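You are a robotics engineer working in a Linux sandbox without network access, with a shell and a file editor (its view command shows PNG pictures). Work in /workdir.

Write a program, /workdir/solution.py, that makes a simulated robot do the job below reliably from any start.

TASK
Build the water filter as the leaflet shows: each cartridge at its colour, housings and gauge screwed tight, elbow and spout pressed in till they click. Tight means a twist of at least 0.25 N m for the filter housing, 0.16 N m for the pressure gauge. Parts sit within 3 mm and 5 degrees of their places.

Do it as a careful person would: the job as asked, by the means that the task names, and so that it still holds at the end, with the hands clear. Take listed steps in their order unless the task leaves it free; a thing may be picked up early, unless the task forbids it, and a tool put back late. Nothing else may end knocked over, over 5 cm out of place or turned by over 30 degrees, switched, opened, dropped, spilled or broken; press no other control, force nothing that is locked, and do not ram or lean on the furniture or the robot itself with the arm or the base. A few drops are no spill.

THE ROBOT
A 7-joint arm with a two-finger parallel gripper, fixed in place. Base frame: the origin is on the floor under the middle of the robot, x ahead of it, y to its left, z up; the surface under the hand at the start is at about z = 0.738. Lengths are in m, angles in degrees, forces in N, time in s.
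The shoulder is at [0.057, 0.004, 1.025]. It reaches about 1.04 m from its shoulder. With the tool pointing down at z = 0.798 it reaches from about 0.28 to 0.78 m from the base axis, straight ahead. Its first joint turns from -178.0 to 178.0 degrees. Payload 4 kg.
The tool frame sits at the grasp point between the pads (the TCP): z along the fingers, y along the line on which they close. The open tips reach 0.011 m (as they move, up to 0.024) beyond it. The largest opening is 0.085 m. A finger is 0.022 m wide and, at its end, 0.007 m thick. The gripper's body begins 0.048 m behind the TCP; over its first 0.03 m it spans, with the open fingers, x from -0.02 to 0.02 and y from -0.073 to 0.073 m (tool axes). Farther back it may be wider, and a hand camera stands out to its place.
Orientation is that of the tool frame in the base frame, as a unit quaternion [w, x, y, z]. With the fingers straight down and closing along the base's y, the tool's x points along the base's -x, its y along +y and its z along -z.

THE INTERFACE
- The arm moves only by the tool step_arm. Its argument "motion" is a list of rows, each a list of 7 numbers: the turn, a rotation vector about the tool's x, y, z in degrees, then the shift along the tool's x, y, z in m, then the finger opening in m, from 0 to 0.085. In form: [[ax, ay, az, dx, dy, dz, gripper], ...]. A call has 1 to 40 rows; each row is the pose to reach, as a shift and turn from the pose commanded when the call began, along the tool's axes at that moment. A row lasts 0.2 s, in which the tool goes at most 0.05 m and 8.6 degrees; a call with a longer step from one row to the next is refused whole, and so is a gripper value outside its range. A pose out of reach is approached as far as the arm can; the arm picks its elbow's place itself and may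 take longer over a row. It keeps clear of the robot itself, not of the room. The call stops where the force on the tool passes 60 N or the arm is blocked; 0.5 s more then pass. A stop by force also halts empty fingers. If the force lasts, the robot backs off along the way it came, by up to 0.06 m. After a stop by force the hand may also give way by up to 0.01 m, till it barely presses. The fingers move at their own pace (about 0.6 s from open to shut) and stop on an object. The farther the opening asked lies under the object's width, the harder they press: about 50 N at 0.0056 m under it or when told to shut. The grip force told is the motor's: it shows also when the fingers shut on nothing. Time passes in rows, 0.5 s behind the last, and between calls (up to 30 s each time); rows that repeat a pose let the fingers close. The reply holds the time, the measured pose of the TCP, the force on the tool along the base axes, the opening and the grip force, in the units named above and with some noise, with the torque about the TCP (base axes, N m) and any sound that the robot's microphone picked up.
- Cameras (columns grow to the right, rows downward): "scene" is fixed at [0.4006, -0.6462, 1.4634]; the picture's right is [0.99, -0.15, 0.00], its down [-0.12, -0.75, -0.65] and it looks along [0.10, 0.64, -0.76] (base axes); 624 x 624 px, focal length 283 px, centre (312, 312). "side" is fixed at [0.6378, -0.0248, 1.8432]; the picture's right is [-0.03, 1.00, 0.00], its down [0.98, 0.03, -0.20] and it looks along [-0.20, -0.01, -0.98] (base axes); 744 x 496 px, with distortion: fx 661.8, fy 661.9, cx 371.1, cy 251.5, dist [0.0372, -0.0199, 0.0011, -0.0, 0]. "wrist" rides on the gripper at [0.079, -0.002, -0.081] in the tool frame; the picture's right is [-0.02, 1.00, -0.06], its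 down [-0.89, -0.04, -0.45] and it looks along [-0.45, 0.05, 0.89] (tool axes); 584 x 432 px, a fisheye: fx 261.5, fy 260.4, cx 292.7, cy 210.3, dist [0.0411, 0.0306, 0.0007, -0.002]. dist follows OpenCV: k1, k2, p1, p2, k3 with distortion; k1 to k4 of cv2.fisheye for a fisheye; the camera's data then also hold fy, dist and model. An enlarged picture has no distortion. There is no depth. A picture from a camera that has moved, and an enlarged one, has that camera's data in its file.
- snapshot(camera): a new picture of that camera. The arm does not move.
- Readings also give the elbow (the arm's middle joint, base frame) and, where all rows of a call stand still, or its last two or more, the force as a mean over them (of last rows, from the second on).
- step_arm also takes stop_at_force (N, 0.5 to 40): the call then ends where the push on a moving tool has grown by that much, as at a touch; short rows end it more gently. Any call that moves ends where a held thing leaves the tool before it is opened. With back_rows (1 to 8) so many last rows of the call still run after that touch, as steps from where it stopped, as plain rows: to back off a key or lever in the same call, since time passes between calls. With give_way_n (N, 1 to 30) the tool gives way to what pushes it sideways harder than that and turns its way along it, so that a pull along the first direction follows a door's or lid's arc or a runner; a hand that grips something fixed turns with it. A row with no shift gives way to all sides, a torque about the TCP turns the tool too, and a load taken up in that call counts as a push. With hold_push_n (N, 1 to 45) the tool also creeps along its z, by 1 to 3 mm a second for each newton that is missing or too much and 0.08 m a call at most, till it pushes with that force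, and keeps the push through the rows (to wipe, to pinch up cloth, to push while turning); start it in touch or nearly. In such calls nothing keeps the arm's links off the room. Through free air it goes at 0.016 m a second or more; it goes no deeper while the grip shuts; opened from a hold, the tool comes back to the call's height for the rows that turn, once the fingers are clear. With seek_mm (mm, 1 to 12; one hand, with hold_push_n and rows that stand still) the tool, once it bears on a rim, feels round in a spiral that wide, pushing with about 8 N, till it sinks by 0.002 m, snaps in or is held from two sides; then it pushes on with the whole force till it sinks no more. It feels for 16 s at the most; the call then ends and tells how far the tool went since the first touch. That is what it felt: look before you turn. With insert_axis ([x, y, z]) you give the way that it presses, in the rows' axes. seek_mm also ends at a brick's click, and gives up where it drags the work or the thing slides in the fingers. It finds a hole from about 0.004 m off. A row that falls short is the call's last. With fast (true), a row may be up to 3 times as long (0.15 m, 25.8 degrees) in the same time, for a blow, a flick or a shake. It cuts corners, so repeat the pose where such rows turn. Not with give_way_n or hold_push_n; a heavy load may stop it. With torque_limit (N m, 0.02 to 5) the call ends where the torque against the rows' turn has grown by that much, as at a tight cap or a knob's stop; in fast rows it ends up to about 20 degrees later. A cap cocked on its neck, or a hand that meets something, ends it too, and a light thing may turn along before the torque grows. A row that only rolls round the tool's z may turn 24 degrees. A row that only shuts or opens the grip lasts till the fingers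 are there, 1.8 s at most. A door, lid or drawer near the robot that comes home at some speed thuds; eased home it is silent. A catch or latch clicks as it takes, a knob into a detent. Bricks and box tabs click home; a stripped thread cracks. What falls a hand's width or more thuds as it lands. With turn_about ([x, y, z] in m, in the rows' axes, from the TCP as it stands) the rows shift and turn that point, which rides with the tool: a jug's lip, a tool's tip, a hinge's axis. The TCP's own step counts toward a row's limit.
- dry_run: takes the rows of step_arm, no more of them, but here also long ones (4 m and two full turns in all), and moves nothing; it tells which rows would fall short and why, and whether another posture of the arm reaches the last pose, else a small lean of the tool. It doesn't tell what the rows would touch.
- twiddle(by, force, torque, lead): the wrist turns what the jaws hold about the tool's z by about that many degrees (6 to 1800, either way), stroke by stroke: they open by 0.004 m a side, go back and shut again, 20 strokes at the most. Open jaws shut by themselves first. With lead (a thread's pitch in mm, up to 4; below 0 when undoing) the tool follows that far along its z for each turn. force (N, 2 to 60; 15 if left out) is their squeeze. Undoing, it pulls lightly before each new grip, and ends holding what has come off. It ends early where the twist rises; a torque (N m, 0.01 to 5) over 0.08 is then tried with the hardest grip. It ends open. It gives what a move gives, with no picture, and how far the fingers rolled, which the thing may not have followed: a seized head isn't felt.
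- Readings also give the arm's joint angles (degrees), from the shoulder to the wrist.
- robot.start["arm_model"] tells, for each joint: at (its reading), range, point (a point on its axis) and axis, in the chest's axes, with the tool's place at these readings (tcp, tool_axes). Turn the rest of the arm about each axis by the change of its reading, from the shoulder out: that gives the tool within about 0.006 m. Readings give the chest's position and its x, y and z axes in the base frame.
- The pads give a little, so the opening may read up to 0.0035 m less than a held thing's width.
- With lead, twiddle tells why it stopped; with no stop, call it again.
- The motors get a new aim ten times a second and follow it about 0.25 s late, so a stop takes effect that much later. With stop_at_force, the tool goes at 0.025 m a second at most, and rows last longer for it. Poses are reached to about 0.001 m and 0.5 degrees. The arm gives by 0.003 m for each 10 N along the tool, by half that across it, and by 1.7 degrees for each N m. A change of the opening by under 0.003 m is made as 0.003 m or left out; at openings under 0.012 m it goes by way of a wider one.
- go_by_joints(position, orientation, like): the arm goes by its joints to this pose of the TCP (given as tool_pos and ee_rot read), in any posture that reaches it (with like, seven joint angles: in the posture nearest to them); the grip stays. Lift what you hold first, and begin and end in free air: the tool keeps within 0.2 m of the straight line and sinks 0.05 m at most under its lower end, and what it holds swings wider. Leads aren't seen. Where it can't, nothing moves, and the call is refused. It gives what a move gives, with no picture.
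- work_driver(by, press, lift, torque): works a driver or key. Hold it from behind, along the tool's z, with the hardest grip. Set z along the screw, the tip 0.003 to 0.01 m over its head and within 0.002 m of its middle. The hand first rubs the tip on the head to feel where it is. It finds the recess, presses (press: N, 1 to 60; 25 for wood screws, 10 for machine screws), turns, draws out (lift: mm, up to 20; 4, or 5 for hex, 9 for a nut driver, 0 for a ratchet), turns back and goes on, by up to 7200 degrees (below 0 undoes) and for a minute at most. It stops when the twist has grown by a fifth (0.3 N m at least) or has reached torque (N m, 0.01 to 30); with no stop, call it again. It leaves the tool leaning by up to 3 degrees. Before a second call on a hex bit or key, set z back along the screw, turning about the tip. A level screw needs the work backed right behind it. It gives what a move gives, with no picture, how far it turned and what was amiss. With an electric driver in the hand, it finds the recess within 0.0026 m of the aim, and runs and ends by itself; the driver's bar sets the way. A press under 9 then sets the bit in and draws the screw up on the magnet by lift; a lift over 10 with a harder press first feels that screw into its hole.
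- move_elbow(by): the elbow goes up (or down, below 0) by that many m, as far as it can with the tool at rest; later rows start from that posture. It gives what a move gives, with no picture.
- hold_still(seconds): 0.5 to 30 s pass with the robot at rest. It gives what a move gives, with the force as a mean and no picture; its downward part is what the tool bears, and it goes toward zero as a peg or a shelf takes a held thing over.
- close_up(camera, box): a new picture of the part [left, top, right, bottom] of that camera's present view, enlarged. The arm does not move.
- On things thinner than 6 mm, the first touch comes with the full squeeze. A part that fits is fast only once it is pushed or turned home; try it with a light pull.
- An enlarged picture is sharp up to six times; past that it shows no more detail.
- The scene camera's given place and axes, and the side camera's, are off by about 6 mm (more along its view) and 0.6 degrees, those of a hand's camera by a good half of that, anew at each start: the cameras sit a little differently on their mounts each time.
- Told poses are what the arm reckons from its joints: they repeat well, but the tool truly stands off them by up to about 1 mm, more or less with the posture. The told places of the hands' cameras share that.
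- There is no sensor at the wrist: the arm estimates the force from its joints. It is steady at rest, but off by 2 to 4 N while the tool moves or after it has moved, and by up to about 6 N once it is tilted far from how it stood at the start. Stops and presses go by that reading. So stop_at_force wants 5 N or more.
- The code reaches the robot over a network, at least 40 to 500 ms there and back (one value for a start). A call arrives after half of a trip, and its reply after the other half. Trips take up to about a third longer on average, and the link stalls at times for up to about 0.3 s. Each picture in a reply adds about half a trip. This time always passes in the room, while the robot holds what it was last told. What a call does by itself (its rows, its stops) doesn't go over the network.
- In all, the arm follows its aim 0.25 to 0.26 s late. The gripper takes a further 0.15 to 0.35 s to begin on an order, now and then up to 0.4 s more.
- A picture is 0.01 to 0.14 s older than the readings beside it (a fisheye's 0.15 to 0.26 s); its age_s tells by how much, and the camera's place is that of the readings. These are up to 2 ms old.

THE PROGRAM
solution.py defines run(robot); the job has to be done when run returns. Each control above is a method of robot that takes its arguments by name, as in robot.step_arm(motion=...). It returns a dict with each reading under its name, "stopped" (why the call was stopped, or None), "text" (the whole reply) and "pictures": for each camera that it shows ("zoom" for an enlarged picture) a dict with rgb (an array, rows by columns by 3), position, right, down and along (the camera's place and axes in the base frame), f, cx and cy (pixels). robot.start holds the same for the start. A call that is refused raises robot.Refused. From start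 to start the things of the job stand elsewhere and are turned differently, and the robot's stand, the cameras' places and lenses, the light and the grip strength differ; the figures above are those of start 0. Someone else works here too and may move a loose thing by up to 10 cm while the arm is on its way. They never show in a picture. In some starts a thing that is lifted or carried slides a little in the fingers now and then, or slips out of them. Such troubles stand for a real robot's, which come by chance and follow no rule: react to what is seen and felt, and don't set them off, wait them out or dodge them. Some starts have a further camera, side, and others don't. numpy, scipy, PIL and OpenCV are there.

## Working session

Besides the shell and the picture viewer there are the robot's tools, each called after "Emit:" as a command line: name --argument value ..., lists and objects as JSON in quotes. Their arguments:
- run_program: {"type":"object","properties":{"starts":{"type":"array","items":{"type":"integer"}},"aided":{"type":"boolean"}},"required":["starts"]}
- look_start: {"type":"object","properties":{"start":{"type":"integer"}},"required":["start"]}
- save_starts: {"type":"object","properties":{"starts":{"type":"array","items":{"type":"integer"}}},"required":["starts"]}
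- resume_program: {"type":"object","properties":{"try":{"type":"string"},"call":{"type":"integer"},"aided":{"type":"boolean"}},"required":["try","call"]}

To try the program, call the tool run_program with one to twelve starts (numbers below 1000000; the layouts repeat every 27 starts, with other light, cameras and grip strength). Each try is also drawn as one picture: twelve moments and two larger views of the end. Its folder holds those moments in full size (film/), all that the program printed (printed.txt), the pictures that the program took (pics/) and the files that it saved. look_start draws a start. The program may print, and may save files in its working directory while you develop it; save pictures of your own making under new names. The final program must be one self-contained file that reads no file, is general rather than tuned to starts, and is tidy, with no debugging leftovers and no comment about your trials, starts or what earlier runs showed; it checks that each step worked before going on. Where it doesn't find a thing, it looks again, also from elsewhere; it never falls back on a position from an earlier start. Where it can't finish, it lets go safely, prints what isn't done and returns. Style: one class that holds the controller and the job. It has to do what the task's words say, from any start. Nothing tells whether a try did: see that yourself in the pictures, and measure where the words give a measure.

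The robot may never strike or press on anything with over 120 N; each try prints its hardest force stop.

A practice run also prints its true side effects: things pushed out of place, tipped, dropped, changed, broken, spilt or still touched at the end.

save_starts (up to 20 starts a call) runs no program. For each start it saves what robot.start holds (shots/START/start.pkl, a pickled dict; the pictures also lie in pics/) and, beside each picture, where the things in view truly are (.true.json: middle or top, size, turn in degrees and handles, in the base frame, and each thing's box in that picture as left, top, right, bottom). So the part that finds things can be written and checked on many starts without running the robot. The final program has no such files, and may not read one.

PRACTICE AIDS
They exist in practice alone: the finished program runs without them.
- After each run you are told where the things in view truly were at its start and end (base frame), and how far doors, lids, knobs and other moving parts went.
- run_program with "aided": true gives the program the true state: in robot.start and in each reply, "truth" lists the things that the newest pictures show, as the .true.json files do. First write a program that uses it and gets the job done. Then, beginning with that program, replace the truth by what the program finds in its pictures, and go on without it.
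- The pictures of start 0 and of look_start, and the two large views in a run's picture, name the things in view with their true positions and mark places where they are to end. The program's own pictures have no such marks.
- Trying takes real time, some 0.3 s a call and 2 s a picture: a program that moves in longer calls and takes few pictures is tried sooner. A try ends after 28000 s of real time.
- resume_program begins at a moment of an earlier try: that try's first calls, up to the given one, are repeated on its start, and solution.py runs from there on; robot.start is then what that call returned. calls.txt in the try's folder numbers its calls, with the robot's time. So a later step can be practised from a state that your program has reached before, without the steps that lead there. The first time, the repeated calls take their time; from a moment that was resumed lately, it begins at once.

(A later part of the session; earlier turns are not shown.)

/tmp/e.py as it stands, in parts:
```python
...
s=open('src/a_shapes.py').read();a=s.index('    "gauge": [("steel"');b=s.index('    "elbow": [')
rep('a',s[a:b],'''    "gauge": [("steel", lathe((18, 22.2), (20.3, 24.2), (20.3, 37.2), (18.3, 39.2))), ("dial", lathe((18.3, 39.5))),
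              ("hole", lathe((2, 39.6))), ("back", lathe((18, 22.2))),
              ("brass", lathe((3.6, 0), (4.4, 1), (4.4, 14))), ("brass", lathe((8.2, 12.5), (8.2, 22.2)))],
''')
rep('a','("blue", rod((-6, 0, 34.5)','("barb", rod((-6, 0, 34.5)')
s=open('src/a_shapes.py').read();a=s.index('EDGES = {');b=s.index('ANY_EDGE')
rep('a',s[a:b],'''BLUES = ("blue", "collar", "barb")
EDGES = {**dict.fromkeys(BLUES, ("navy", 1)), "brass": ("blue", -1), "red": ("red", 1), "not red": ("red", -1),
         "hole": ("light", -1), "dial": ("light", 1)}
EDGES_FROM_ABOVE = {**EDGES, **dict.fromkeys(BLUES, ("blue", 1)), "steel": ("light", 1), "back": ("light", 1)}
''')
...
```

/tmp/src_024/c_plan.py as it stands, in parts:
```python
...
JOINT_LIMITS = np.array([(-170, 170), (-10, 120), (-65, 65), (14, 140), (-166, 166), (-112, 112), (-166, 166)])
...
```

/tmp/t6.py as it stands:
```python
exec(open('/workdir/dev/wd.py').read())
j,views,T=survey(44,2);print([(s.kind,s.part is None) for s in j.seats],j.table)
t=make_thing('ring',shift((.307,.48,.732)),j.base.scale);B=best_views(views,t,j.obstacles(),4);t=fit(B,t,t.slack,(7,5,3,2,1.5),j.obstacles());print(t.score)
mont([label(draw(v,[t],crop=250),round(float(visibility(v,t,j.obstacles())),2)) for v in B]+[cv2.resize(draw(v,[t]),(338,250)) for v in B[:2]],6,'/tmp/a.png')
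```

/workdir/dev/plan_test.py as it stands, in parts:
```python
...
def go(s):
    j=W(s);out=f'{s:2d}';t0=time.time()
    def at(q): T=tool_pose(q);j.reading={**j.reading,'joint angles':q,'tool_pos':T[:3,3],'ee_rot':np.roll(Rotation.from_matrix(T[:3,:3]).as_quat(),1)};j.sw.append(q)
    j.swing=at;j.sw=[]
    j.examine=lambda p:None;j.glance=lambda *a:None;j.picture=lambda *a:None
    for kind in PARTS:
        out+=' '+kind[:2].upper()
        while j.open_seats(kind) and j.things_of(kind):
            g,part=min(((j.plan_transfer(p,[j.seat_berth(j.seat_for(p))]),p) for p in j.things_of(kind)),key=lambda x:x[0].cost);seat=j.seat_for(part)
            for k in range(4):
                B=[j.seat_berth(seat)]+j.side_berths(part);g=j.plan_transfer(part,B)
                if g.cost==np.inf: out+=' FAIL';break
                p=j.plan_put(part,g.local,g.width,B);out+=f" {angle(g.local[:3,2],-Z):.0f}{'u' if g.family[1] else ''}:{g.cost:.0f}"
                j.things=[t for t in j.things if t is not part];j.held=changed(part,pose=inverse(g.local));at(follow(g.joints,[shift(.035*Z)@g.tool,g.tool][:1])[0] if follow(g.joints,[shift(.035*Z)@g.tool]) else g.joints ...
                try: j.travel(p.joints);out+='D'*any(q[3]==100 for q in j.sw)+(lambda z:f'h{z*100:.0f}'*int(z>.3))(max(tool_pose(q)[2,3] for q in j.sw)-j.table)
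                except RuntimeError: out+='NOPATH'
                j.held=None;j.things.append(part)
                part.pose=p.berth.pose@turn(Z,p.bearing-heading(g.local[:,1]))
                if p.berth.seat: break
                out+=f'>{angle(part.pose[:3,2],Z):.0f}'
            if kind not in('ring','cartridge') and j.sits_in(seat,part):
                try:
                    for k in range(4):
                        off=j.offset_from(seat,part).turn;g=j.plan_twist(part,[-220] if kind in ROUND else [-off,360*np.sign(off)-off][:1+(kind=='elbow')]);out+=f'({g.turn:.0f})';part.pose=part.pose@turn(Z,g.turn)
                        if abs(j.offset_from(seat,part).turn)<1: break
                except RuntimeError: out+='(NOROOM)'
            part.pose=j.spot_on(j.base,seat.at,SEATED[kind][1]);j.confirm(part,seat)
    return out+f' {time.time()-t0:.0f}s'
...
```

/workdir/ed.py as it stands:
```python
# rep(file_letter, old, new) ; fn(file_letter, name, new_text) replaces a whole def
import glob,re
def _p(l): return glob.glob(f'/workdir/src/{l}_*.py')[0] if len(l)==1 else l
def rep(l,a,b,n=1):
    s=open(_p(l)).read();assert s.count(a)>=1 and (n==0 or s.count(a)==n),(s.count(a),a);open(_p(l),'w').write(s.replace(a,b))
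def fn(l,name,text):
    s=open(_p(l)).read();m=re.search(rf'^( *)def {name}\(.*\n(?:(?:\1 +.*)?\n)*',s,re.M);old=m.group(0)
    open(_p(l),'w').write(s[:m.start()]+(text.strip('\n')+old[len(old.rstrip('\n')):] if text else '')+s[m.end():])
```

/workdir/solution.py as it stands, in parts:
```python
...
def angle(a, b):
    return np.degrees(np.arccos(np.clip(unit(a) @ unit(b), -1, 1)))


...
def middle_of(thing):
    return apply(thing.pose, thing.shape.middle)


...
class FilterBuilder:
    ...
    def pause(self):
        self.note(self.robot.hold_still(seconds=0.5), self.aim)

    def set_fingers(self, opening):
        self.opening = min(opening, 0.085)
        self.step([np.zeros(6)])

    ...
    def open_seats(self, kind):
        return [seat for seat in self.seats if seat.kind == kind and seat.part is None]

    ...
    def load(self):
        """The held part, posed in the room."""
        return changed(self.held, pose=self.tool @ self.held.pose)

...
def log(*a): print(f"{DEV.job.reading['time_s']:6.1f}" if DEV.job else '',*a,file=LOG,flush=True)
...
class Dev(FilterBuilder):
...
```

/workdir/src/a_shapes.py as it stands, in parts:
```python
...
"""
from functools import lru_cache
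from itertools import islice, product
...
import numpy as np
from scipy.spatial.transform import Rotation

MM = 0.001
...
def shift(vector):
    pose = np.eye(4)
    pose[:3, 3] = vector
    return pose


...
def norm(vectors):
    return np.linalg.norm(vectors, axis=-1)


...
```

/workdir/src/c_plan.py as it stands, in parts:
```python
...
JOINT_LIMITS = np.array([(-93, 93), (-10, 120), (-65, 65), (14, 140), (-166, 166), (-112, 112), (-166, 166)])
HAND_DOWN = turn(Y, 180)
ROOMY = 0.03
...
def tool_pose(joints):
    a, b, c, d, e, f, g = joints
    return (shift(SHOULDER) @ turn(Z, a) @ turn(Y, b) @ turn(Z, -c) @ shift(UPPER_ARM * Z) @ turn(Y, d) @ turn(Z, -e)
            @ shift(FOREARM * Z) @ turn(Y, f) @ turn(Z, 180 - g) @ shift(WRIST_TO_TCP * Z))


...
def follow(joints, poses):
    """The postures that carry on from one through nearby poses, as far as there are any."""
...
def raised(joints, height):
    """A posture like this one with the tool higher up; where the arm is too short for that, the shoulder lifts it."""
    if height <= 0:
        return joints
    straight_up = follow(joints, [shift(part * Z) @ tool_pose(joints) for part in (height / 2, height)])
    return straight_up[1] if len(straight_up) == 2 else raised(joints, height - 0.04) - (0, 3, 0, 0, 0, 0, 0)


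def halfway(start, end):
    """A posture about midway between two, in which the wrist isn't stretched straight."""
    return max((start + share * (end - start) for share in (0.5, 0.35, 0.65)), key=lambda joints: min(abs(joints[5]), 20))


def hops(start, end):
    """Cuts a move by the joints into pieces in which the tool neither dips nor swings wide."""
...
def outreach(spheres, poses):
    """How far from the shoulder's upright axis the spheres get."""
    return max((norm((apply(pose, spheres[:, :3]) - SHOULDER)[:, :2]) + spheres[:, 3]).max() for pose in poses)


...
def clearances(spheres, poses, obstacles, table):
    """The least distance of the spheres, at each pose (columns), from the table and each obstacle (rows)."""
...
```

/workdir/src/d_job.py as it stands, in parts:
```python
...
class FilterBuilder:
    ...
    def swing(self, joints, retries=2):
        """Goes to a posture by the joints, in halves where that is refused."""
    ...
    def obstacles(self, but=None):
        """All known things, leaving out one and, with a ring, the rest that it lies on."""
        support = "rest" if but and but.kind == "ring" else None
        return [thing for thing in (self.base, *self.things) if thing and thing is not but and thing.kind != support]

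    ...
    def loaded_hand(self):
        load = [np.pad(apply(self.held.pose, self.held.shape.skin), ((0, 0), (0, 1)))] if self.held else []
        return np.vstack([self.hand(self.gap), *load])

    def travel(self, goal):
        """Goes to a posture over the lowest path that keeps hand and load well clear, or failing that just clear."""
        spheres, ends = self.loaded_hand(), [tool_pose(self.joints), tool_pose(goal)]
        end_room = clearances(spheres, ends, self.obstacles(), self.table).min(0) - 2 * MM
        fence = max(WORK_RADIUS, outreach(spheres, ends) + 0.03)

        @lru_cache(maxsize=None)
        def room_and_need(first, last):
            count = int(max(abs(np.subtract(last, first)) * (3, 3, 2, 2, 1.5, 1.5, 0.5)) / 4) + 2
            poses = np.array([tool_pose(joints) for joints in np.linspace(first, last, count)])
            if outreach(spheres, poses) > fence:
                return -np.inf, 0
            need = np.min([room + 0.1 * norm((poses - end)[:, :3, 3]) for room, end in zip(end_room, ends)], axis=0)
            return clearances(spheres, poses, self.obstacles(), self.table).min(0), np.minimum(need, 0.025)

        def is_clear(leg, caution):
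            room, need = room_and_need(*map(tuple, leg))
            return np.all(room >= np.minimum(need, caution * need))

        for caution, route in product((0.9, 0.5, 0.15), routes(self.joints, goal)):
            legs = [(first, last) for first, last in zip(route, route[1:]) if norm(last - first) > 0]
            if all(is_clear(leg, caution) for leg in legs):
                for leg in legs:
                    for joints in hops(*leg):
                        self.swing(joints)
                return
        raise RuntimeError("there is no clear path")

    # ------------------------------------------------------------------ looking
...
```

```bash
cd /workdir && sed "s|except RuntimeError: out+='NOPATH'|except RuntimeError: dbg(j,p.joints)|" dev/plan_test.py > /tmp/t9.py && sed -i '1a def dbg(j,goal):\n    np.set_printoptions(precision=0);S=j.loaded_hand();O=j.obstacles();N=["table"]+[o.kind for o in O];print(j.joints,goal,clearances(S,[tool_pose(j.joints),tool_pose(goal)],O,j.table).min(0)*1e3,outreach(S,[tool_pose(j.joints),tool_pose(goal)]))\n    for k in (0,7,20,35,36,56,71,72,92,107):\n        r=routes(j.joints,goal)[k];o=[]\n        for a,b in zip(r,r[1:]):\n            P=[tool_pose(q) for q in np.linspace(a,b,30)];c=clearances(S,P,O,j.table).min(1);o.append((N[c.argmin()],int(c.min()*1e3),round(float(outreach(S,P)),2)))\n        print(k,o)' /tmp/t9.py && ./py /tmp/t9.py 18 8
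```

```text
[-25.  67.  -0.  40. -17.  88. -46.] [  4.  43.   0.  85. -29.  68. 131.] [ 4. 27.] 0.747583681940311
0 [('spout', 3, 0.75), ('spout', -16, 0.75), ('base', 27, 0.59)]
7 [('spout', -10, 0.75), ('spout', -1, 0.75), ('base', 27, 0.59)]
20 [('spout', -8, 0.76), ('table', 30, 0.75), ('base', 27, 0.6)]
35 [('spout', -10, 0.75), ('table', 30, 0.71), ('base', 18, 0.63)]
36 [('spout', 3, 0.75), ('spout', -8, 0.75), ('base', 27, 0.59), ('base', 27, 0.59)]
56 [('spout', -8, 0.76), ('table', 30, 0.75), ('table', 30, 0.59), ('base', 27, 0.6)]
71 [('spout', -10, 0.75), ('table', 30, 0.71), ('table', 30, 0.6), ('base', 18, 0.63)]
72 [('spout', 3, 0.75), ('spout', -9, 0.75), ('base', 27, 0.59), ('base', 27, 0.59)]
92 [('spout', -8, 0.76), ('table', 30, 0.75), ('table', 30, 0.59), ('base', 27, 0.6)]
107 [('spout', -10, 0.75), ('table', 30, 0.71), ('table', 30, 0.59), ('base', 18, 0.63)]
[  60.   64.    0.  138. -113.  -59.  -22.] [ 18.  41.  -0.  61. -20.  80. -81.] [30. 17.] 0.6518963060922804
0 [('table', 30, 0.35), ('table', -193, 0.71), ('base', 17, 0.65)]
7 [('table', 30, 0.35), ('table', -136, 0.75), ('base', 17, 0.65)]
20 [('table', 30, 0.36), ('table', -125, 0.83), ('base', 17, 0.66)]
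35 [('table', 30, 0.37), ('base', -48, 0.84), ('base', 17, 0.66)]
36 [('table', 30, 0.35), ('table', -148, 0.66), ('base', 6, 0.67), ('base', 17, 0.65)]
56 [('table', 30, 0.36), ('table', -97, 0.67), ('table', 30, 0.7), ('base', 17, 0.66)]
71 [('table', 30, 0.37), ('base', -46, 0.67), ('table', 30, 0.71), ('base', 17, 0.66)]
72 [('table', 30, 0.35), ('table', -105, 0.7), ('base', 17, 0.69), ('base', 17, 0.65)]
92 [('table', 30, 0.36), ('table', -53, 0.7), ('table', 30, 0.71), ('base', 17, 0.66)]
107 [('table', 30, 0.37), ('base', -25, 0.7), ('table', 30, 0.7), ('base', 17, 0.66)]
18 RI 0u:2 0u:2 0:2 CA 0u:0 0:0 15u:1 HO 45u:2(-220) 75:2h39(-220) 20u:3(-220) GA 120u:10>90 60u:2(-67) EL 45u:4(132)(9) SP 0u:0(-0) 47s
 8 RI 0:2 0:2 0:3 CA 0:0 15u:1 15u:1 HO 0u:0h31(-220) 45u:2(-220) 35u:2Dh38(-220) GA 30:2(-191) EL 60u:4(-69) SP 0:1(-0) 44s
```

```bash
cd /workdir && python - <<'E'
from ed import *
rep('a','from scipy.spatial.transform','from scipy.sparse.csgraph import dijkstra\nfrom scipy.spatial.transform')
fn('c','routes','''
def waypoints(start, goal):
    """Postures that a path may lead through, each with a toll: over the ends, drawn in, and scattered round the ends."""
    middle, dice = halfway(start, goal), np.random.default_rng(0)
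    points = [(np.r_[middle[0], shoulder, 0, 100, middle[4:]], 100 - shoulder) for shoulder in (32, 12)]
    for end in (start, goal):
        points += [(raised(end, height), 100 * height) for height in (0.05, 0.1, 0.16, 0.23, 0.32)]
        points += [(joints, 30) for joints in follow(end, [tool_pose(end) @ shift(-0.06 * Z)])]
        points += [((end + spread * dice.normal((0, -1, 0, 0, 0, 0, 0))).clip(*JOINT_LIMITS.T), 150)
                   for spread in np.geomspace(2, 30, 25)]
    return points


def find_path(start, goal, is_clear):
    """The legs of the shortest chain of postures that are all clear, or None; legs are only tested when they are wanted."""
    passable = [(joints, toll) for joints, toll in waypoints(start, goal) if is_clear(joints, joints)]
    nodes, tolls = map(np.array, zip((start, 1), (goal, 1), *passable))
    lengths = norm((nodes - nodes[:, None]) * LEVERS / 3) + tolls
    while True:
        before, chain = dijkstra(lengths, indices=0, return_predecessors=True)[1], [1]
        if before[1] < 0:
            return None
        while chain[0]:
            chain.insert(0, before[chain[0]])
        blocked = next(((a, b) for a, b in zip(chain, chain[1:]) if not is_clear(nodes[a], nodes[b])), None)
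        if blocked is None:
            return list(zip(nodes[chain], nodes[chain[1:]]))
        lengths[blocked] = np.inf
''')
rep('c','''HAND_DOWN =''','''LEVERS = np.array([3, 3, 2, 2, 1.5, 1.5, 0.5])  # roughly how far each joint moves the hand, one against the other
HAND_DOWN =''')
fn('d','travel','''
    def travel(self, goal):
        """Goes to a posture over a low path that keeps hand and load well clear, or failing that just clear."""
        spheres, ends = self.loaded_hand(), [tool_pose(self.joints), tool_pose(goal)]
        end_room = clearances(spheres, ends, self.obstacles(), self.table).min(0) - 2 * MM
        fence = max(WORK_RADIUS, outreach(spheres, ends) + 0.03)

        @lru_cache(maxsize=None)
        def room_and_need(first, last):
            count = int(max(abs(np.subtract(last, first)) * LEVERS) / 4) + 2
            poses = np.array([tool_pose(joints) for joints in np.linspace(first, last, count)])
            if outreach(spheres, poses) > fence:
                return -np.inf, 0
            need = np.min([room + 0.1 * norm((poses - end)[:, :3, 3]) for room, end in zip(end_room, ends)], axis=0)
            return clearances(spheres, poses, self.obstacles(), self.table).min(0), np.minimum(need, 0.025)

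        def is_clear(caution, first, last):
            room, need = room_and_need(tuple(first), tuple(last))
            return np.all(room >= np.minimum(need, caution * need))

        paths = (find_path(self.joints, goal, partial(is_clear, caution)) for caution in (0.9, 0.5, 0.15))
        legs = next(filter(None, paths), None)
        if legs is None:
            raise RuntimeError("there is no clear path")
        for leg in legs:
            for joints in hops(*leg):
                self.swing(joints)
''')
rep('a','import lru_cache','import lru_cache, partial')
E
timeout 575 ./py dev/plan_test.py
```

```text
 4 RI 0:2 0:2 0:2 CA 0u:0 15:0 15:1 HO 60u:3(-220) 75:3h30(-220) 90:3Dh33(-220) GA 0:1(-115) EL 60:4D(-113) SP 0u:0(0) 47s
 5 RI 0:2 0:2 0u:2 CA 0:0 15:0 30u:1 HO 0u:0h32(-220) 75:2h30(-220) 75:3h35(-220) GA 0:0(-220) EL 45u:3(-69) SP 25u:1(0) 47s
 7 RI 0:2 0u:2 0:2 CA 0:0 15u:1 30u:1 HO 45u:2h31(-220) 75:2h36(-220) 75u:3h36(-220) GA 0u:1(-201) EL 45u:4h36(111) SP 0u:1(-0) 48s
 9 RI 0:2 0:2 0u:3 CA 0u:0 15:0 45u:2 HO 60u:3(-220) 75:2h33(-220) 75u:2h39(-220) GA 30:1(-96) EL 60:4(-145) SP 0:0(-0) 46s
10 RI 0:2 0u:2 0:3 CA 0u:0 30u:1 30u:1 HO 75:3h31(-220) 90u:3h36(-220) 90:3Dh33(-220) GA 120u:10h35>90 45u:2Dh39(-220) EL 75:4h34(-68) SP 0:1(15) 45s
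15 RI 0:2 0:2 0:3 CA 0u:0 15u:1 30u:1 HO 60u:2(-220) 60u:2h39(-220) 90u:3h33(-220) GA 0:0(-67) EL 45u:4(-115) SP 0:1h37(0) 45s
16 RI 0u:2 0u:2 0:2 CA 0u:0 0u:0 15:1 HO 60u:2h34(-220) 75:2h35(-220) 90:3Dh57(-220) GA 0:0(-191) EL 60:4(-70) SP 0:1(-0) 48s
18 RI 0u:2 0u:2 0:2 CA 0u:0 0:0 15u:1 HO 45u:2(-220) 75:2h39(-220) 20u:3h40(-220) GA 120u:10>90 60u:2(-67) EL 45u:4(132)(9) SP 0u:0(-0) 52s
20 RI 0u:2 0:2 0:3 CA 0:0 0u:0 15u:1 HO 45u:2h35(-220) 60u:2h30(-220) 75u:3(-220) GA 120u:10D>90 75:4h35(-163) EL 75:5(156) SP 25u:1h41(-0) 46s
22 RI 0u:2 0:2 0u:2 CA 0u:0 15:0 15:1 HO 35u:2(-220) 45u:2h33(-220) 75:2D(-220) GA 120u:10>90 60u:3(-57) EL 60u:4(-99) SP 25u:1(-30) 44s
23 RI 0:2 0u:2 0u:3 CA 0:0 0u:0 15u:1 HO 0u:0h32(-220) 60u:2h49(-220) 60u:3h36(-220) GA 0u:1(-105) EL 75:6D(-130) SP 25u:1(0) 49s
24 RI 0:2 0:2 0u:2 CA 0u:0 15u:1 30u:1 HO 75:2h34(-220) 75:2h30(-220) 90:3Dh37(-220) GA 120u:10h33>90 75:4(-115) EL 45u:3(8) SP 0:0(0) 44s
 1 RI 0:2 0:2 0:2 CA 0:0 0u:0 0:1 HO 45u:2h36(-220) 90u:3h30(-220) 45u:2(-220) GA 120u:11>90 60u:2h35(-210) EL 90:10>90 45u:3(141) SP 25u:1(0) 51s
 2 RI 0:2 0:2 0u:2 CA 0:0 15:0 15:1 HO 45u:2(-220) 45u:2(-220) 75:3D(-220) GA 45u:2(-201) EL 45u:4(94)(47) SP 0:0(-0) 41s
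 3 RI 0:2 0:2 0u:2 CA 0:0 15:0 30u:1 HO 60u:2h36(-220) 75u:3h36(-220) 120:10>90 75u:3h42(-220) GA 0:0(-220) EL 60:5(-70) SP 0:1h33(-30) 44s
 8 RI 0:2 0:2 0:3 CA 0:0 15u:1 15u:1 HO 0u:0h31(-220) 45u:2(-220) 35u:2Dh38(-220) GA 30:2(-191) EL 60u:4(-69) SP 0:1(-0) 44s
13 RI 0:2 0:2 0u:3 CA 0:0 0u:0 0:0 HO 20u:1(-220) 45u:2h34(-220) 75:2Dh32(-220) GA 0u:0(-201) EL 90u:10>90 45u:3(132)(9) SP 0:1(-0) 51s
17 RI 0u:2 0:3 0:3 CA 15:0 0:0 0u:0 HO 45u:2h36(-220) 45u:2(-220) 75:4(-220) GA 0:1(-124) EL 90:12>90 45u:3(86)(10) SP 0:0(0) 45s
```

```bash
cd /workdir && cat > dev/e17.py <<'E'
# one part of each kind in DROPS is dropped on purpose somewhere on its way
DEV.rng=None;DEV.done=set()
_travel=Dev.travel;_next=Dev.mount_next
def travel(s,goal):
    DEV.rng=DEV.rng or np.random.default_rng(int(abs(s.robot.start['tool_pos'][0])*1e5))
    k=s.held and s.held.kind
    if k in DROPS and k not in DEV.done and DEV.rng.random()<1/len(s.open_seats(k)):
        DEV.done.add(k);Q=[s.joints];s.swing=Q.append;_travel(s,goal);del s.swing
        L=np.cumsum([abs(b-a).max()+25 for a,b in zip(Q,Q[1:])]);u=DEV.rng.random()*L[-1];n=np.searchsorted(L,u);f=1-(L[n]-u)/np.diff(np.r_[0,L])[n]
        for q in Q[1:n+1]+[Q[n]+f*(Q[n+1]-Q[n])]: s.swing(q)
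        log('DROP',k,'at',(middle_of(s.load())-s.table*Z)*1e3,'tilt',round(angle(s.load().pose[:3,2],Z)))
        s.held=None;s.set_fingers(s.gap+.02);s.pause();s.set_fingers(0);raise RuntimeError('dropped on purpose')
    _travel(s,goal)
def mount_next(s,kind):
    if len(s.failed_grips)>=4: log('GIVE UP',kind);x=s.open_seats(kind)[0];s.seats=[y for y in s.seats if y is not x];return
    _next(s,kind)
Dev.travel=travel;Dev.mount_next=mount_next
E
./mk dev 'MAXSET=22;DROPS=("cartridge","housing","gauge","elbow","spout")' && cat dev/e17.py >> solution.py
```

```text
(no output)
```

Emit:
run_program --starts '[55,56,59,60,62,64,65,68]' --aided true

```text
start 55: the program ran to its end; ended at 2468 s after 1298 calls; force stops 0; side effects: none; picture: runs/025_start55/film.png
truly, at the start (base frame, m): filter base middle [0.535, 0.103, 0.77], turned 28.0 degrees; sealing ring middle [0.339, 0.303, 0.758], turned 102.0 degrees; white cartridge middle [0.478, 0.562, 0.792], turned -19.0 degrees; sealing ring middle [0.431, 0.322, 0.758], turned 101.0 degrees; black cartridge middle [0.385, 0.474, 0.792], turned -91.0 degrees; sealing ring middle [0.528, 0.34, 0.758], turned 102.0 degrees; orange cartridge middle [0.393, 0.414, 0.792], turned 167.0 degrees; filter housing middle [0.375, -0.147, 0.768], turned -166.0 degrees; filter housing middle [0.509, -0.099, 0.768], turned -111.0 degrees; filter housing middle [0.675, -0.095, 0.768], turned 160.0 degrees; pressure gauge middle [0.562, -0.361, 0.76], turned -114.0 degrees; inlet elbow middle [0.482, -0.261, 0.747], turned -113.0 degrees; swan-neck spout middle [0.682, -0.305, 0.83], turned -12.0 degrees; seal rest middle [0.431, 0.322, 0.748], turned -79.0 degrees
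truly, at the end (base frame, m): filter base middle [0.534, 0.104, 0.77], turned 28.0 degrees; sealing ring middle [0.609, 0.184, 0.777], turned 69.0 degrees; white cartridge middle [0.425, 0.087, 0.827], turned 59.0 degrees; sealing ring middle [0.425, 0.087, 0.777], turned 73.0 degrees; black cartridge middle [0.518, 0.136, 0.827], turned -152.0 degrees; sealing ring middle [0.517, 0.137, 0.777], turned 74.0 degrees; orange cartridge middle [0.609, 0.185, 0.827], turned 122.0 degrees; filter housing middle [0.615, 0.267, 0.768], turned 118.0 degrees; filter housing middle [0.426, 0.087, 0.847], turned 27.0 degrees; filter housing middle [0.517, 0.136, 0.847], turned -155.0 degrees; pressure gauge middle [0.432, 0.471, 0.755], turned 73.0 degrees; inlet elbow middle [0.429, -0.006, 0.801], turned 29.0 degrees; swan-neck spout middle [0.686, 0.101, 0.859], turned 27.0 degrees
truly, parts that move: cream mailer left inner wall turns from 90 (shut) to 0 (open) degrees: 0 at the start, 0 to 0 on the way, 0 at the end
Setback: dropped on purpose
Setback: dropped on purpose
Setback: the housing can't be gripped where it lies
Setback: the housing can't be gripped where it lies
Setback: the housing can't be gripped where it lies
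Setback: the housing can't be gripped where it lies
Setback: dropped on purpose
Setback: the gauge can't be put down as it is held
Setback: the gauge can't be put down as it is held
Setback: the gauge slipped out of the fingers
Setback: the gauge slipped out of the fingers
Setback: dropped on purpose
Setback: dropped on purpose
The filter is built.

start 56: the program ran to its end; ended at 2712 s after 1316 calls; force stops 0; side effects: wf elbow on the floor; picture: runs/025_start56/film.png
truly, at the start (base frame, m): filter base middle [0.499, 0.12, 0.77], turned -8.0 degrees; sealing ring middle [0.433, 0.255, 0.76], turned 107.0 degrees; white cartridge middle [0.667, 0.394, 0.79], turned 97.0 degrees; sealing ring middle [0.506, 0.285, 0.76], turned 109.0 degrees; black cartridge middle [0.435, 0.439, 0.79], turned -152.0 degrees; sealing ring middle [0.592, 0.321, 0.76], turned 107.0 degrees; orange cartridge middle [0.737, 0.375, 0.79], turned 38.0 degrees; filter housing middle [0.376, -0.043, 0.768], turned -69.0 degrees; filter housing middle [0.505, -0.07, 0.768], turned 118.0 degrees; filter housing middle [0.681, -0.097, 0.768], turned -57.0 degrees; pressure gauge middle [0.463, -0.219, 0.76], turned -8.0 degrees; inlet elbow middle [0.341, -0.188, 0.748], turned 106.0 degrees; swan-neck spout middle [0.537, -0.326, 0.825], turned -13.0 degrees; fitting block middle [0.464, -0.279, 0.754], turned -103.0 degrees
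truly, at the end (base frame, m): filter base middle [0.499, 0.119, 0.77], turned -8.0 degrees; sealing ring middle [0.599, 0.138, 0.776], turned 98.0 degrees; white cartridge middle [0.409, 0.167, 0.822], turned -46.0 degrees; sealing ring middle [0.504, 0.152, 0.776], turned 103.0 degrees; black cartridge middle [0.504, 0.153, 0.822], turned 175.0 degrees; sealing ring middle [0.408, 0.167, 0.776], turned 108.0 degrees; orange cartridge middle [0.599, 0.138, 0.822], turned 170.0 degrees; filter housing middle [0.504, 0.152, 0.841], turned -168.0 degrees; filter housing middle [0.599, 0.138, 0.841], turned 83.0 degrees; filter housing middle [0.408, 0.167, 0.841], turned 52.0 degrees; pressure gauge middle [0.673, 0.08, 0.76], turned 10.0 degrees; inlet elbow middle [0.155, -0.117, 0.009], turned 86.0 degrees; swan-neck spout middle [0.611, 0.034, 0.852], turned -9.0 degrees
Setback: dropped on purpose
Setback: dropped on purpose
Setback: the base isn't in sight
Setback: dropped on purpose
Setback: the gauge can't be gripped where it lies
Setback: the gauge can't be gripped where it lies
Setback: the gauge can't be gripped where it lies
Setback: dropped on purpose
Setback: the elbow isn't where it was seen
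Setback: the elbow isn't where it was seen
Setback: the elbow isn't where it was seen
Setback: dropped on purpose
The filter is built.

start 59: the program ran to its end; ended at 2452 s after 1171 calls; force stops 0; side effects: none; picture: runs/025_start59/film.png
truly, at the start (base frame, m): filter base middle [0.623, 0.098, 0.77], turned 70.0 degrees; sealing ring middle [0.496, 0.394, 0.757], turned -107.0 degrees; white cartridge middle [0.803, 0.399, 0.791], turned -53.0 degrees; sealing ring middle [0.583, 0.374, 0.757], turned -82.0 degrees; black cartridge middle [0.467, 0.508, 0.791], turned 152.0 degrees; sealing ring middle [0.668, 0.354, 0.757], turned 66.0 degrees; orange cartridge middle [0.56, 0.48, 0.791], turned 64.0 degrees; filter housing middle [0.376, -0.074, 0.768], turned 39.0 degrees; filter housing middle [0.506, -0.126, 0.768], turned -11.0 degrees; filter housing middle [0.628, -0.148, 0.807], turned -29.0 degrees; pressure gauge middle [0.448, -0.298, 0.759], turned 96.0 degrees; inlet elbow middle [0.336, -0.122, 0.746], turned -27.0 degrees; swan-neck spout middle [0.621, -0.258, 0.829], turned -5.0 degrees; fitting block middle [0.536, -0.22, 0.753], turned -95.0 degrees
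truly, at the end (base frame, m): filter base middle [0.621, 0.099, 0.77], turned 70.0 degrees; sealing ring middle [0.553, 0.015, 0.776], turned -130.0 degrees; white cartridge middle [0.552, 0.014, 0.826], turned 35.0 degrees; sealing ring middle [0.588, 0.11, 0.776], turned -101.0 degrees; black cartridge middle [0.587, 0.111, 0.826], turned 117.0 degrees; sealing ring middle [0.622, 0.208, 0.776], turned 26.0 degrees; orange cartridge middle [0.622, 0.208, 0.826], turned 49.0 degrees; filter housing middle [0.623, 0.208, 0.846], turned -60.0 degrees; filter housing middle [0.553, 0.014, 0.846], turned 99.0 degrees; filter housing middle [0.588, 0.111, 0.846], turned -132.0 degrees; pressure gauge middle [0.647, 0.035, 0.801], turned -22.0 degrees; inlet elbow middle [0.616, -0.052, 0.8], turned 69.0 degrees; swan-neck spout middle [0.735, 0.198, 0.857], turned 71.0 degrees
truly, parts that move: cream mailer left inner wall turns from 90 (shut) to 0 (open) degrees: 0 at the start, 0 to 0 on the way, 0 at the end
Setback: dropped on purpose
Setback: dropped on purpose
Setback: dropped on purpose
Setback: dropped on purpose
Setback: dropped on purpose
The filter is built.

start 60: the program ran to its end; ended at 2258 s after 1122 calls; force stops 0; side effects: wf elbow on the floor; picture: runs/025_start60/film.png
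truly, at the start (base frame, m): filter base middle [0.635, 0.146, 0.773], turned 116.0 degrees; sealing ring middle [0.507, 0.395, 0.761], turned 68.0 degrees; white cartridge middle [0.542, 0.46, 0.794], turned 46.0 degrees; sealing ring middle [0.598, 0.39, 0.761], turned -93.0 degrees; black cartridge middle [0.621, -0.086, 0.794], turned 43.0 degrees; sealing ring middle [0.689, 0.379, 0.761], turned -69.0 degrees; orange cartridge middle [0.398, 0.422, 0.794], turned -164.0 degrees; filter housing middle [0.498, -0.08, 0.771], turned 155.0 degrees; filter housing middle [0.682, 0.478, 0.81], turned -58.0 degrees; filter housing middle [0.767, -0.069, 0.771], turned 65.0 degrees; pressure gauge middle [0.697, -0.284, 0.763], turned 13.0 degrees; inlet elbow middle [0.564, -0.239, 0.75], turned -76.0 degrees; swan-neck spout middle [0.706, -0.194, 0.833], turned 10.0 degrees; seal rest middle [0.601, 0.388, 0.751], turned -95.0 degrees
truly, at the end (base frame, m): filter base middle [0.634, 0.146, 0.773], turned 116.0 degrees; sealing ring middle [0.601, 0.13, 0.78], turned 45.0 degrees; white cartridge middle [0.647, 0.036, 0.83], turned 13.0 degrees; sealing ring middle [0.647, 0.036, 0.78], turned -122.0 degrees; black cartridge middle [0.602, 0.13, 0.83], turned 52.0 degrees; sealing ring middle [0.557, 0.224, 0.78], turned 14.0 degrees; orange cartridge middle [0.556, 0.223, 0.83], turned 173.0 degrees; filter housing middle [0.647, 0.036, 0.85], turned -177.0 degrees; filter housing middle [0.602, 0.13, 0.85], turned 112.0 degrees; filter housing middle [0.556, 0.223, 0.85], turned 46.0 degrees; pressure gauge middle [0.699, 0.119, 0.804], turned 161.0 degrees; inlet elbow middle [0.635, -1.595, 0.01], turned -70.0 degrees; swan-neck spout middle [0.708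, 0.175, 0.777], turned 168.0 degrees
Setback: dropped on purpose
Setback: dropped on purpose
Setback: dropped on purpose
Setback: dropped on purpose
Setback: the elbow isn't where it was seen
Setback: the elbow isn't where it was seen
Setback: the elbow can't be gripped where it lies
Setback: dropped on purpose
Setback: the spout isn't where it was seen
Setback: the spout isn't where it was seen
Setback: the spout isn't where it was seen
The filter is built.

start 62: the program ran to its end; ended at 2512 s after 1367 calls; force stops 0; side effects: wf housing1 on the floor; picture: runs/025_start62/film.png
truly, at the start (base frame, m): filter base middle [0.561, 0.225, 0.772], turned 0.0 degrees; sealing ring middle [0.4, 0.461, 0.76], turned 92.0 degrees; white cartridge middle [0.452, 0.002, 0.792], turned -46.0 degrees; sealing ring middle [0.498, 0.463, 0.76], turned 91.0 degrees; black cartridge middle [0.524, 0.56, 0.792], turned 60.0 degrees; sealing ring middle [0.587, 0.463, 0.76], turned -85.0 degrees; orange cartridge middle [0.581, 0.526, 0.792], turned -175.0 degrees; filter housing middle [0.359, 0.538, 0.808], turned -126.0 degrees; filter housing middle [0.57, 0.033, 0.77], turned 149.0 degrees; filter housing middle [0.713, 0.02, 0.77], turned 148.0 degrees; pressure gauge middle [0.644, -0.162, 0.756], turned 155.0 degrees; inlet elbow middle [0.514, -0.252, 0.749], turned 107.0 degrees; swan-neck spout middle [0.681, -0.137, 0.829], turned 11.0 degrees; fitting block middle [0.592, -0.123, 0.755], turned -79.0 degrees
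truly, at the end (base frame, m): filter base middle [0.561, 0.225, 0.772], turned 0.0 degrees; sealing ring middle [0.561, 0.26, 0.778], turned 64.0 degrees; white cartridge middle [0.461, 0.26, 0.826], turned -25.0 degrees; sealing ring middle [0.461, 0.259, 0.778], turned 109.0 degrees; black cartridge middle [0.56, 0.26, 0.826], turned -33.0 degrees; sealing ring middle [0.659, 0.26, 0.778], turned -23.0 degrees; orange cartridge middle [0.661, 0.261, 0.826], turned -155.0 degrees; filter housing middle [0.561, 0.26, 0.845], turned 6.0 degrees; filter housing middle [-0.244, 0.452, 0.03], turned 146.0 degrees; filter housing middle [0.461, 0.26, 0.845], turned 110.0 degrees; pressure gauge middle [0.648, -0.16, 0.756], turned 141.0 degrees; inlet elbow middle [0.421, 0.18, 0.801], turned 0.0 degrees; swan-neck spout middle [0.582, -0.061, 0.764], turned -69.0 degrees; fitting block middle [0.591, -0.123, 0.755], turned -79.0 degrees
Setback: dropped on purpose
Setback: the cartridge can't be gripped where it lies
Setback: dropped on purpose
Setback: the housing isn't where it was seen
Setback: the housing isn't where it was seen
Setback: the housing isn't where it was seen
Setback: the housing isn't where it was seen
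Setback: the gauge slipped out of the fingers
Setback: the gauge can't be gripped where it lies
Setback: the gauge can't be gripped where it lies
Setback: the gauge can't be gripped where it lies
Setback: dropped on purpose
Setback: the elbow slipped out of the fingers
Setback: dropped on purpose
Setback: the spout slipped out of the fingers
Setback: the spout isn't where it was seen
Setback: the spout isn't where it was seen
The filter is built.

start 64: the program ran to its end; ended at 2510 s after 1232 calls; force stops 0; side effects: wf housing1 on the floor; picture: runs/025_start64/film.png
truly, at the start (base frame, m): filter base middle [0.526, 0.242, 0.77], turned 99.0 degrees; sealing ring middle [0.441, 0.478, 0.756], turned -87.0 degrees; white cartridge middle [0.645, 0.583, 0.792], turned 46.0 degrees; sealing ring middle [0.531, 0.473, 0.756], turned -71.0 degrees; black cartridge middle [0.579, 0.674, 0.792], turned 174.0 degrees; sealing ring middle [0.627, 0.465, 0.756], turned -87.0 degrees; orange cartridge middle [0.399, 0.565, 0.792], turned -93.0 degrees; filter housing middle [0.455, -0.019, 0.769], turned 163.0 degrees; filter housing middle [0.622, -0.004, 0.769], turned 18.0 degrees; filter housing middle [0.718, 0.165, 0.769], turned -49.0 degrees; pressure gauge middle [0.636, -0.229, 0.76], turned 119.0 degrees; inlet elbow middle [0.491, -0.176, 0.747], turned 176.0 degrees; swan-neck spout middle [0.708, -0.156, 0.832], turned -2.0 degrees; seal rest middle [0.536, 0.47, 0.747], turned -95.0 degrees
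truly, at the end (base frame, m): filter base middle [0.524, 0.241, 0.77], turned 99.0 degrees; sealing ring middle [0.488, 0.236, 0.777], turned -107.0 degrees; white cartridge middle [0.503, 0.131, 0.828], turned 99.0 degrees; sealing ring middle [0.503, 0.13, 0.777], turned -93.0 degrees; black cartridge middle [0.487, 0.236, 0.828], turned -75.0 degrees; sealing ring middle [0.472, 0.341, 0.777], turned -1.0 degrees; orange cartridge middle [0.471, 0.34, 0.828], turned -102.0 degrees; filter housing middle [0.504, 0.13, 0.849], turned -86.0 degrees; filter housing middle [-0.025, 2.098, 0.029], turned 132.0 degrees; filter housing middle [0.488, 0.235, 0.849], turned -162.0 degrees; pressure gauge middle [0.58, 0.196, 0.802], turned -84.0 degrees; inlet elbow middle [0.594, 0.102, 0.801], turned 98.0 degrees; swan-neck spout middle [0.578, 0.387, 0.861], turned 98.0 degrees
truly, parts that move: cream mailer left inner wall turns from 90 (shut) to 0 (open) degrees: 0 at the start, 0 to 0 on the way, 0 at the end
Setback: dropped on purpose
Setback: dropped on purpose
Setback: the housing isn't where it was seen
Setback: the housing isn't where it was seen
Setback: the housing isn't where it was seen
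Setback: the housing isn't where it was seen
Setback: the gauge has moved
Setback: dropped on purpose
Setback: dropped on purpose
Setback: dropped on purpose
The filter is built.

start 65: the program ran to its end; ended at 2352 s after 1209 calls; force stops 0; side effects: none; picture: runs/025_start65/film.png
truly, at the start (base frame, m): filter base middle [0.544, 0.078, 0.776], turned 163.0 degrees; sealing ring middle [0.388, 0.278, 0.766], turned -78.0 degrees; white cartridge middle [0.695, 0.422, 0.796], turned -4.0 degrees; sealing ring middle [0.473, 0.291, 0.766], turned -72.0 degrees; black cartridge middle [0.457, 0.397, 0.796], turned -133.0 degrees; sealing ring middle [0.565, 0.306, 0.766], turned -83.0 degrees; orange cartridge middle [0.653, 0.338, 0.796], turned 4.0 degrees; filter housing middle [0.38, -0.132, 0.774], turned -147.0 degrees; filter housing middle [0.527, -0.131, 0.774], turned 168.0 degrees; filter housing middle [0.733, -0.153, 0.774], turned 71.0 degrees; pressure gauge middle [0.502, -0.339, 0.766], turned 175.0 degrees; inlet elbow middle [0.421, -0.361, 0.754], turned 162.0 degrees; swan-neck spout middle [0.572, -0.292, 0.831], turned -8.0 degrees; seal rest middle [0.476, 0.29, 0.756], turned -82.0 degrees
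truly, at the end (base frame, m): filter base middle [0.544, 0.076, 0.776], turned 163.0 degrees; sealing ring middle [0.442, 0.072, 0.782], turned -104.0 degrees; white cartridge middle [0.626, 0.016, 0.828], turned 120.0 degrees; sealing ring middle [0.534, 0.043, 0.782], turned -106.0 degrees; black cartridge middle [0.534, 0.044, 0.828], turned 175.0 degrees; sealing ring middle [0.626, 0.017, 0.782], turned -130.0 degrees; orange cartridge middle [0.441, 0.072, 0.828], turned -13.0 degrees; filter housing middle [0.626, 0.016, 0.847], turned -167.0 degrees; filter housing middle [0.534, 0.044, 0.847], turned -168.0 degrees; filter housing middle [0.442, 0.072, 0.847], turned 57.0 degrees; pressure gauge middle [0.603, 0.104, 0.805], turned -102.0 degrees; inlet elbow middle [0.685, 0.079, 0.804], turned 163.0 degrees; swan-neck spout middle [0.481, 0.194, 0.78], turned 49.0 degrees
Setback: dropped on purpose
Setback: dropped on purpose
Setback: dropped on purpose
Setback: dropped on purpose
Setback: the elbow can't be put down as it is held
Setback: the elbow can't be put down as it is held
Setback: dropped on purpose
Setback: the spout isn't where it was seen
Setback: the spout isn't where it was seen
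Setback: the spout isn't where it was seen
The filter is built.

start 68: the program ran to its end; ended at 2062 s after 1184 calls; force stops 0; side effects: none; picture: runs/025_start68/film.png
truly, at the start (base frame, m): filter base middle [0.499, 0.169, 0.773], turned 7.0 degrees; sealing ring middle [0.367, 0.377, 0.763], turned 80.0 degrees; white cartridge middle [0.518, -0.024, 0.792], turned -96.0 degrees; sealing ring middle [0.455, 0.369, 0.763], turned 88.0 degrees; black cartridge middle [0.375, 0.486, 0.792], turned 44.0 degrees; sealing ring middle [0.541, 0.355, 0.763], turned 79.0 degrees; orange cartridge middle [0.572, 0.518, 0.792], turned 95.0 degrees; filter housing middle [0.408, 0.036, 0.771], turned -179.0 degrees; filter housing middle [0.456, 0.502, 0.807], turned -28.0 degrees; filter housing middle [0.619, -0.104, 0.771], turned -101.0 degrees; pressure gauge middle [0.503, -0.276, 0.764], turned -83.0 degrees; inlet elbow middle [0.398, -0.132, 0.752], turned -103.0 degrees; swan-neck spout middle [0.574, -0.256, 0.827], turned -1.0 degrees; seal rest middle [0.454, 0.368, 0.753], turned -97.0 degrees
truly, at the end (base frame, m): filter base middle [0.496, 0.16, 0.773], turned -1.0 degrees; sealing ring middle [0.59, 0.19, 0.779], turned 45.0 degrees; white cartridge middle [0.404, 0.194, 0.824], turned -72.0 degrees; sealing ring middle [0.403, 0.195, 0.779], turned 68.0 degrees; black cartridge middle [0.496, 0.192, 0.824], turned -1.0 degrees; sealing ring middle [0.496, 0.192, 0.779], turned 66.0 degrees; orange cartridge middle [0.59, 0.191, 0.824], turned 127.0 degrees; filter housing middle [0.589, 0.191, 0.842], turned -159.0 degrees; filter housing middle [0.496, 0.193, 0.842], turned 72.0 degrees; filter housing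 middle [0.403, 0.194, 0.842], turned 68.0 degrees; pressure gauge middle [0.449, 0.119, 0.801], turned 117.0 degrees; inlet elbow middle [0.365, 0.12, 0.8], turned -1.0 degrees; swan-neck spout middle [0.614, 0.092, 0.852], turned -1.0 degrees
Setback: dropped on purpose
Setback: dropped on purpose
Setback: dropped on purpose
Setback: dropped on purpose
Setback: dropped on purpose
Setback: the spout isn't where it was seen
The filter is built.
```

```bash
cd /workdir
for s in 55 56 59 60 62 64 65 68; do echo "## $s"; ./lg $s | grep 'DROP\|GIVE\|SETBACK\|CONFIRM.*False' | grep -v 'on purpose' | sed 's/  */ /g; s/RuntimeError: //; s/f mount_next mount_next mount_next//; s/SETBACK//' | cut -c1-110 | uniq -f 1 ; done
```

```text
## 55
 318.2 DROP cartridge at [386.4 477.7 135.5] tilt 0
 745.4 DROP housing at [551.1 196.1 346.2] tilt 105
 994.6  the housing can't be gripped where it lies < 
1292.9 GIVE UP housing
1354.2 DROP gauge at [ 564.5 -360.4 91.6] tilt 180
1489.7  the gauge can't be put down as it is held <  put hover
1491.7  the gauge can't be put down as it is held < f put hover
1618.6  the gauge slipped out of the fingers <  take move step note
1848.3 GIVE UP gauge
1897.8 DROP elbow at [639.7 -80.4 55.1] tilt 90
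2145.7 DROP spout at [ 719.6 -100.6 145.7] tilt 3
## 56
 426.0 DROP cartridge at [408.1 167.6 166.7] tilt 0
 636.4 DROP housing at [457.3 331.7 172.6] tilt 43
1270.5  the base isn't in sight <  put hover find_base
1582.5 DROP gauge at [764.2 88.0 179.6] tilt 53
1687.4  the gauge can't be gripped where it lies < 
1930.5 GIVE UP gauge
1987.4 DROP elbow at [ 337.7 -186.3 83.2] tilt 90
2095.1  the elbow isn't where it was seen <  examine examine
2369.0 GIVE UP elbow
2433.8 DROP spout at [ 598.6 -183.5 131.2] tilt 3
## 59
 452.6 DROP cartridge at [802.0 390.8 87.0] tilt 1
 987.0 DROP housing at [383.7 -77.4 259.3] tilt 91
1271.6 DROP gauge at [ 520.1 -235.1 144.3] tilt 1
1605.8 DROP elbow at [ 528.5 -327.5 114.6] tilt 89
2069.3 DROP spout at [ 653.0 -211.6 125.1] tilt 5
## 60
 313.5 DROP cartridge at [621.9 -87.5 106.1] tilt 0
 873.0 DROP housing at [585.4 245.6 255.9] tilt 8
1143.9 DROP gauge at [ 686.3 -286.4 127.5] tilt 1
1412.1 DROP elbow at [ 602.8 -270.5 139.8] tilt 89
1513.5  the elbow isn't where it was seen <  examine examine
1720.8  the elbow can't be gripped where it lies < 
1771.5 GIVE UP elbow
1838.6 DROP spout at [653.4 270.2 259.2] tilt 1
1936.8  the spout isn't where it was seen <  examine examine
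2225.2 GIVE UP spout
## 62
 297.2 DROP cartridge at [477.4 154.8 132.5] tilt 1
 482.7  the cartridge can't be gripped where it lies < 
 796.0 DROP housing at [443.2 293.8 260.8] tilt 13
1051.6  the housing isn't where it was seen <  examine examine
1367.2 GIVE UP housing
1424.2  the gauge slipped out of the fingers <  take move step note
1499.8  the gauge can't be gripped where it lies < 
1699.5 GIVE UP gauge
1758.7 DROP elbow at [506.5 -40.4 135.1] tilt 81
1863.3  the elbow slipped out of the fingers <  put hover travel travel swing note
2108.1 DROP spout at [692.8 -88.1 126.0] tilt 5
2222.2  the spout slipped out of the fingers <  put hover travel travel swing note
2309.1  the spout isn't where it was seen <  examine examine
2478.7 GIVE UP spout
## 64
 334.6 DROP cartridge at [414.8 541.6 101.8] tilt 0
 648.8 DROP housing at [424.9 500.0 314.5] tilt 40
1125.9  the housing isn't where it was seen <  examine examine
1468.8 GIVE UP housing
1524.3  the gauge has moved <  take reach_for
1658.3 DROP gauge at [615.2 -28.8 199.8] tilt 97
1946.0 DROP elbow at [696.3 -77.5 89.9] tilt 62
2219.5 DROP spout at [707.8 114.0 147.0] tilt 3
## 65
 433.7 DROP cartridge at [627.1 17.4 126.3] tilt 0
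 561.3 DROP housing at [538.7 44.2 270.8] tilt 0
1095.3 DROP gauge at [610.1 105.0 146.5] tilt 0
1449.4 DROP elbow at [680.1 119.5 182.7] tilt 22
1564.7  the elbow can't be put down as it is held <  put hover
1567.4  the elbow can't be put down as it is held < f put hover
1937.4 DROP spout at [461.2 162.5 306.3] tilt 0
2033.3  the spout isn't where it was seen <  examine examine
2318.7 GIVE UP spout
## 68
 390.6 DROP cartridge at [586.9 213.6 146.0] tilt 0
 499.4 DROP housing at [507.6 314.0 202.1] tilt 0
1089.8 DROP gauge at [ 501.6 -281.9 64.3] tilt 1
1398.0 DROP elbow at [403.5 105.7 378.7] tilt 0
1666.4 DROP spout at [ 602.8 -179.6 120.4] tilt 5
1761.0  the spout isn't where it was seen <  examine examine
```

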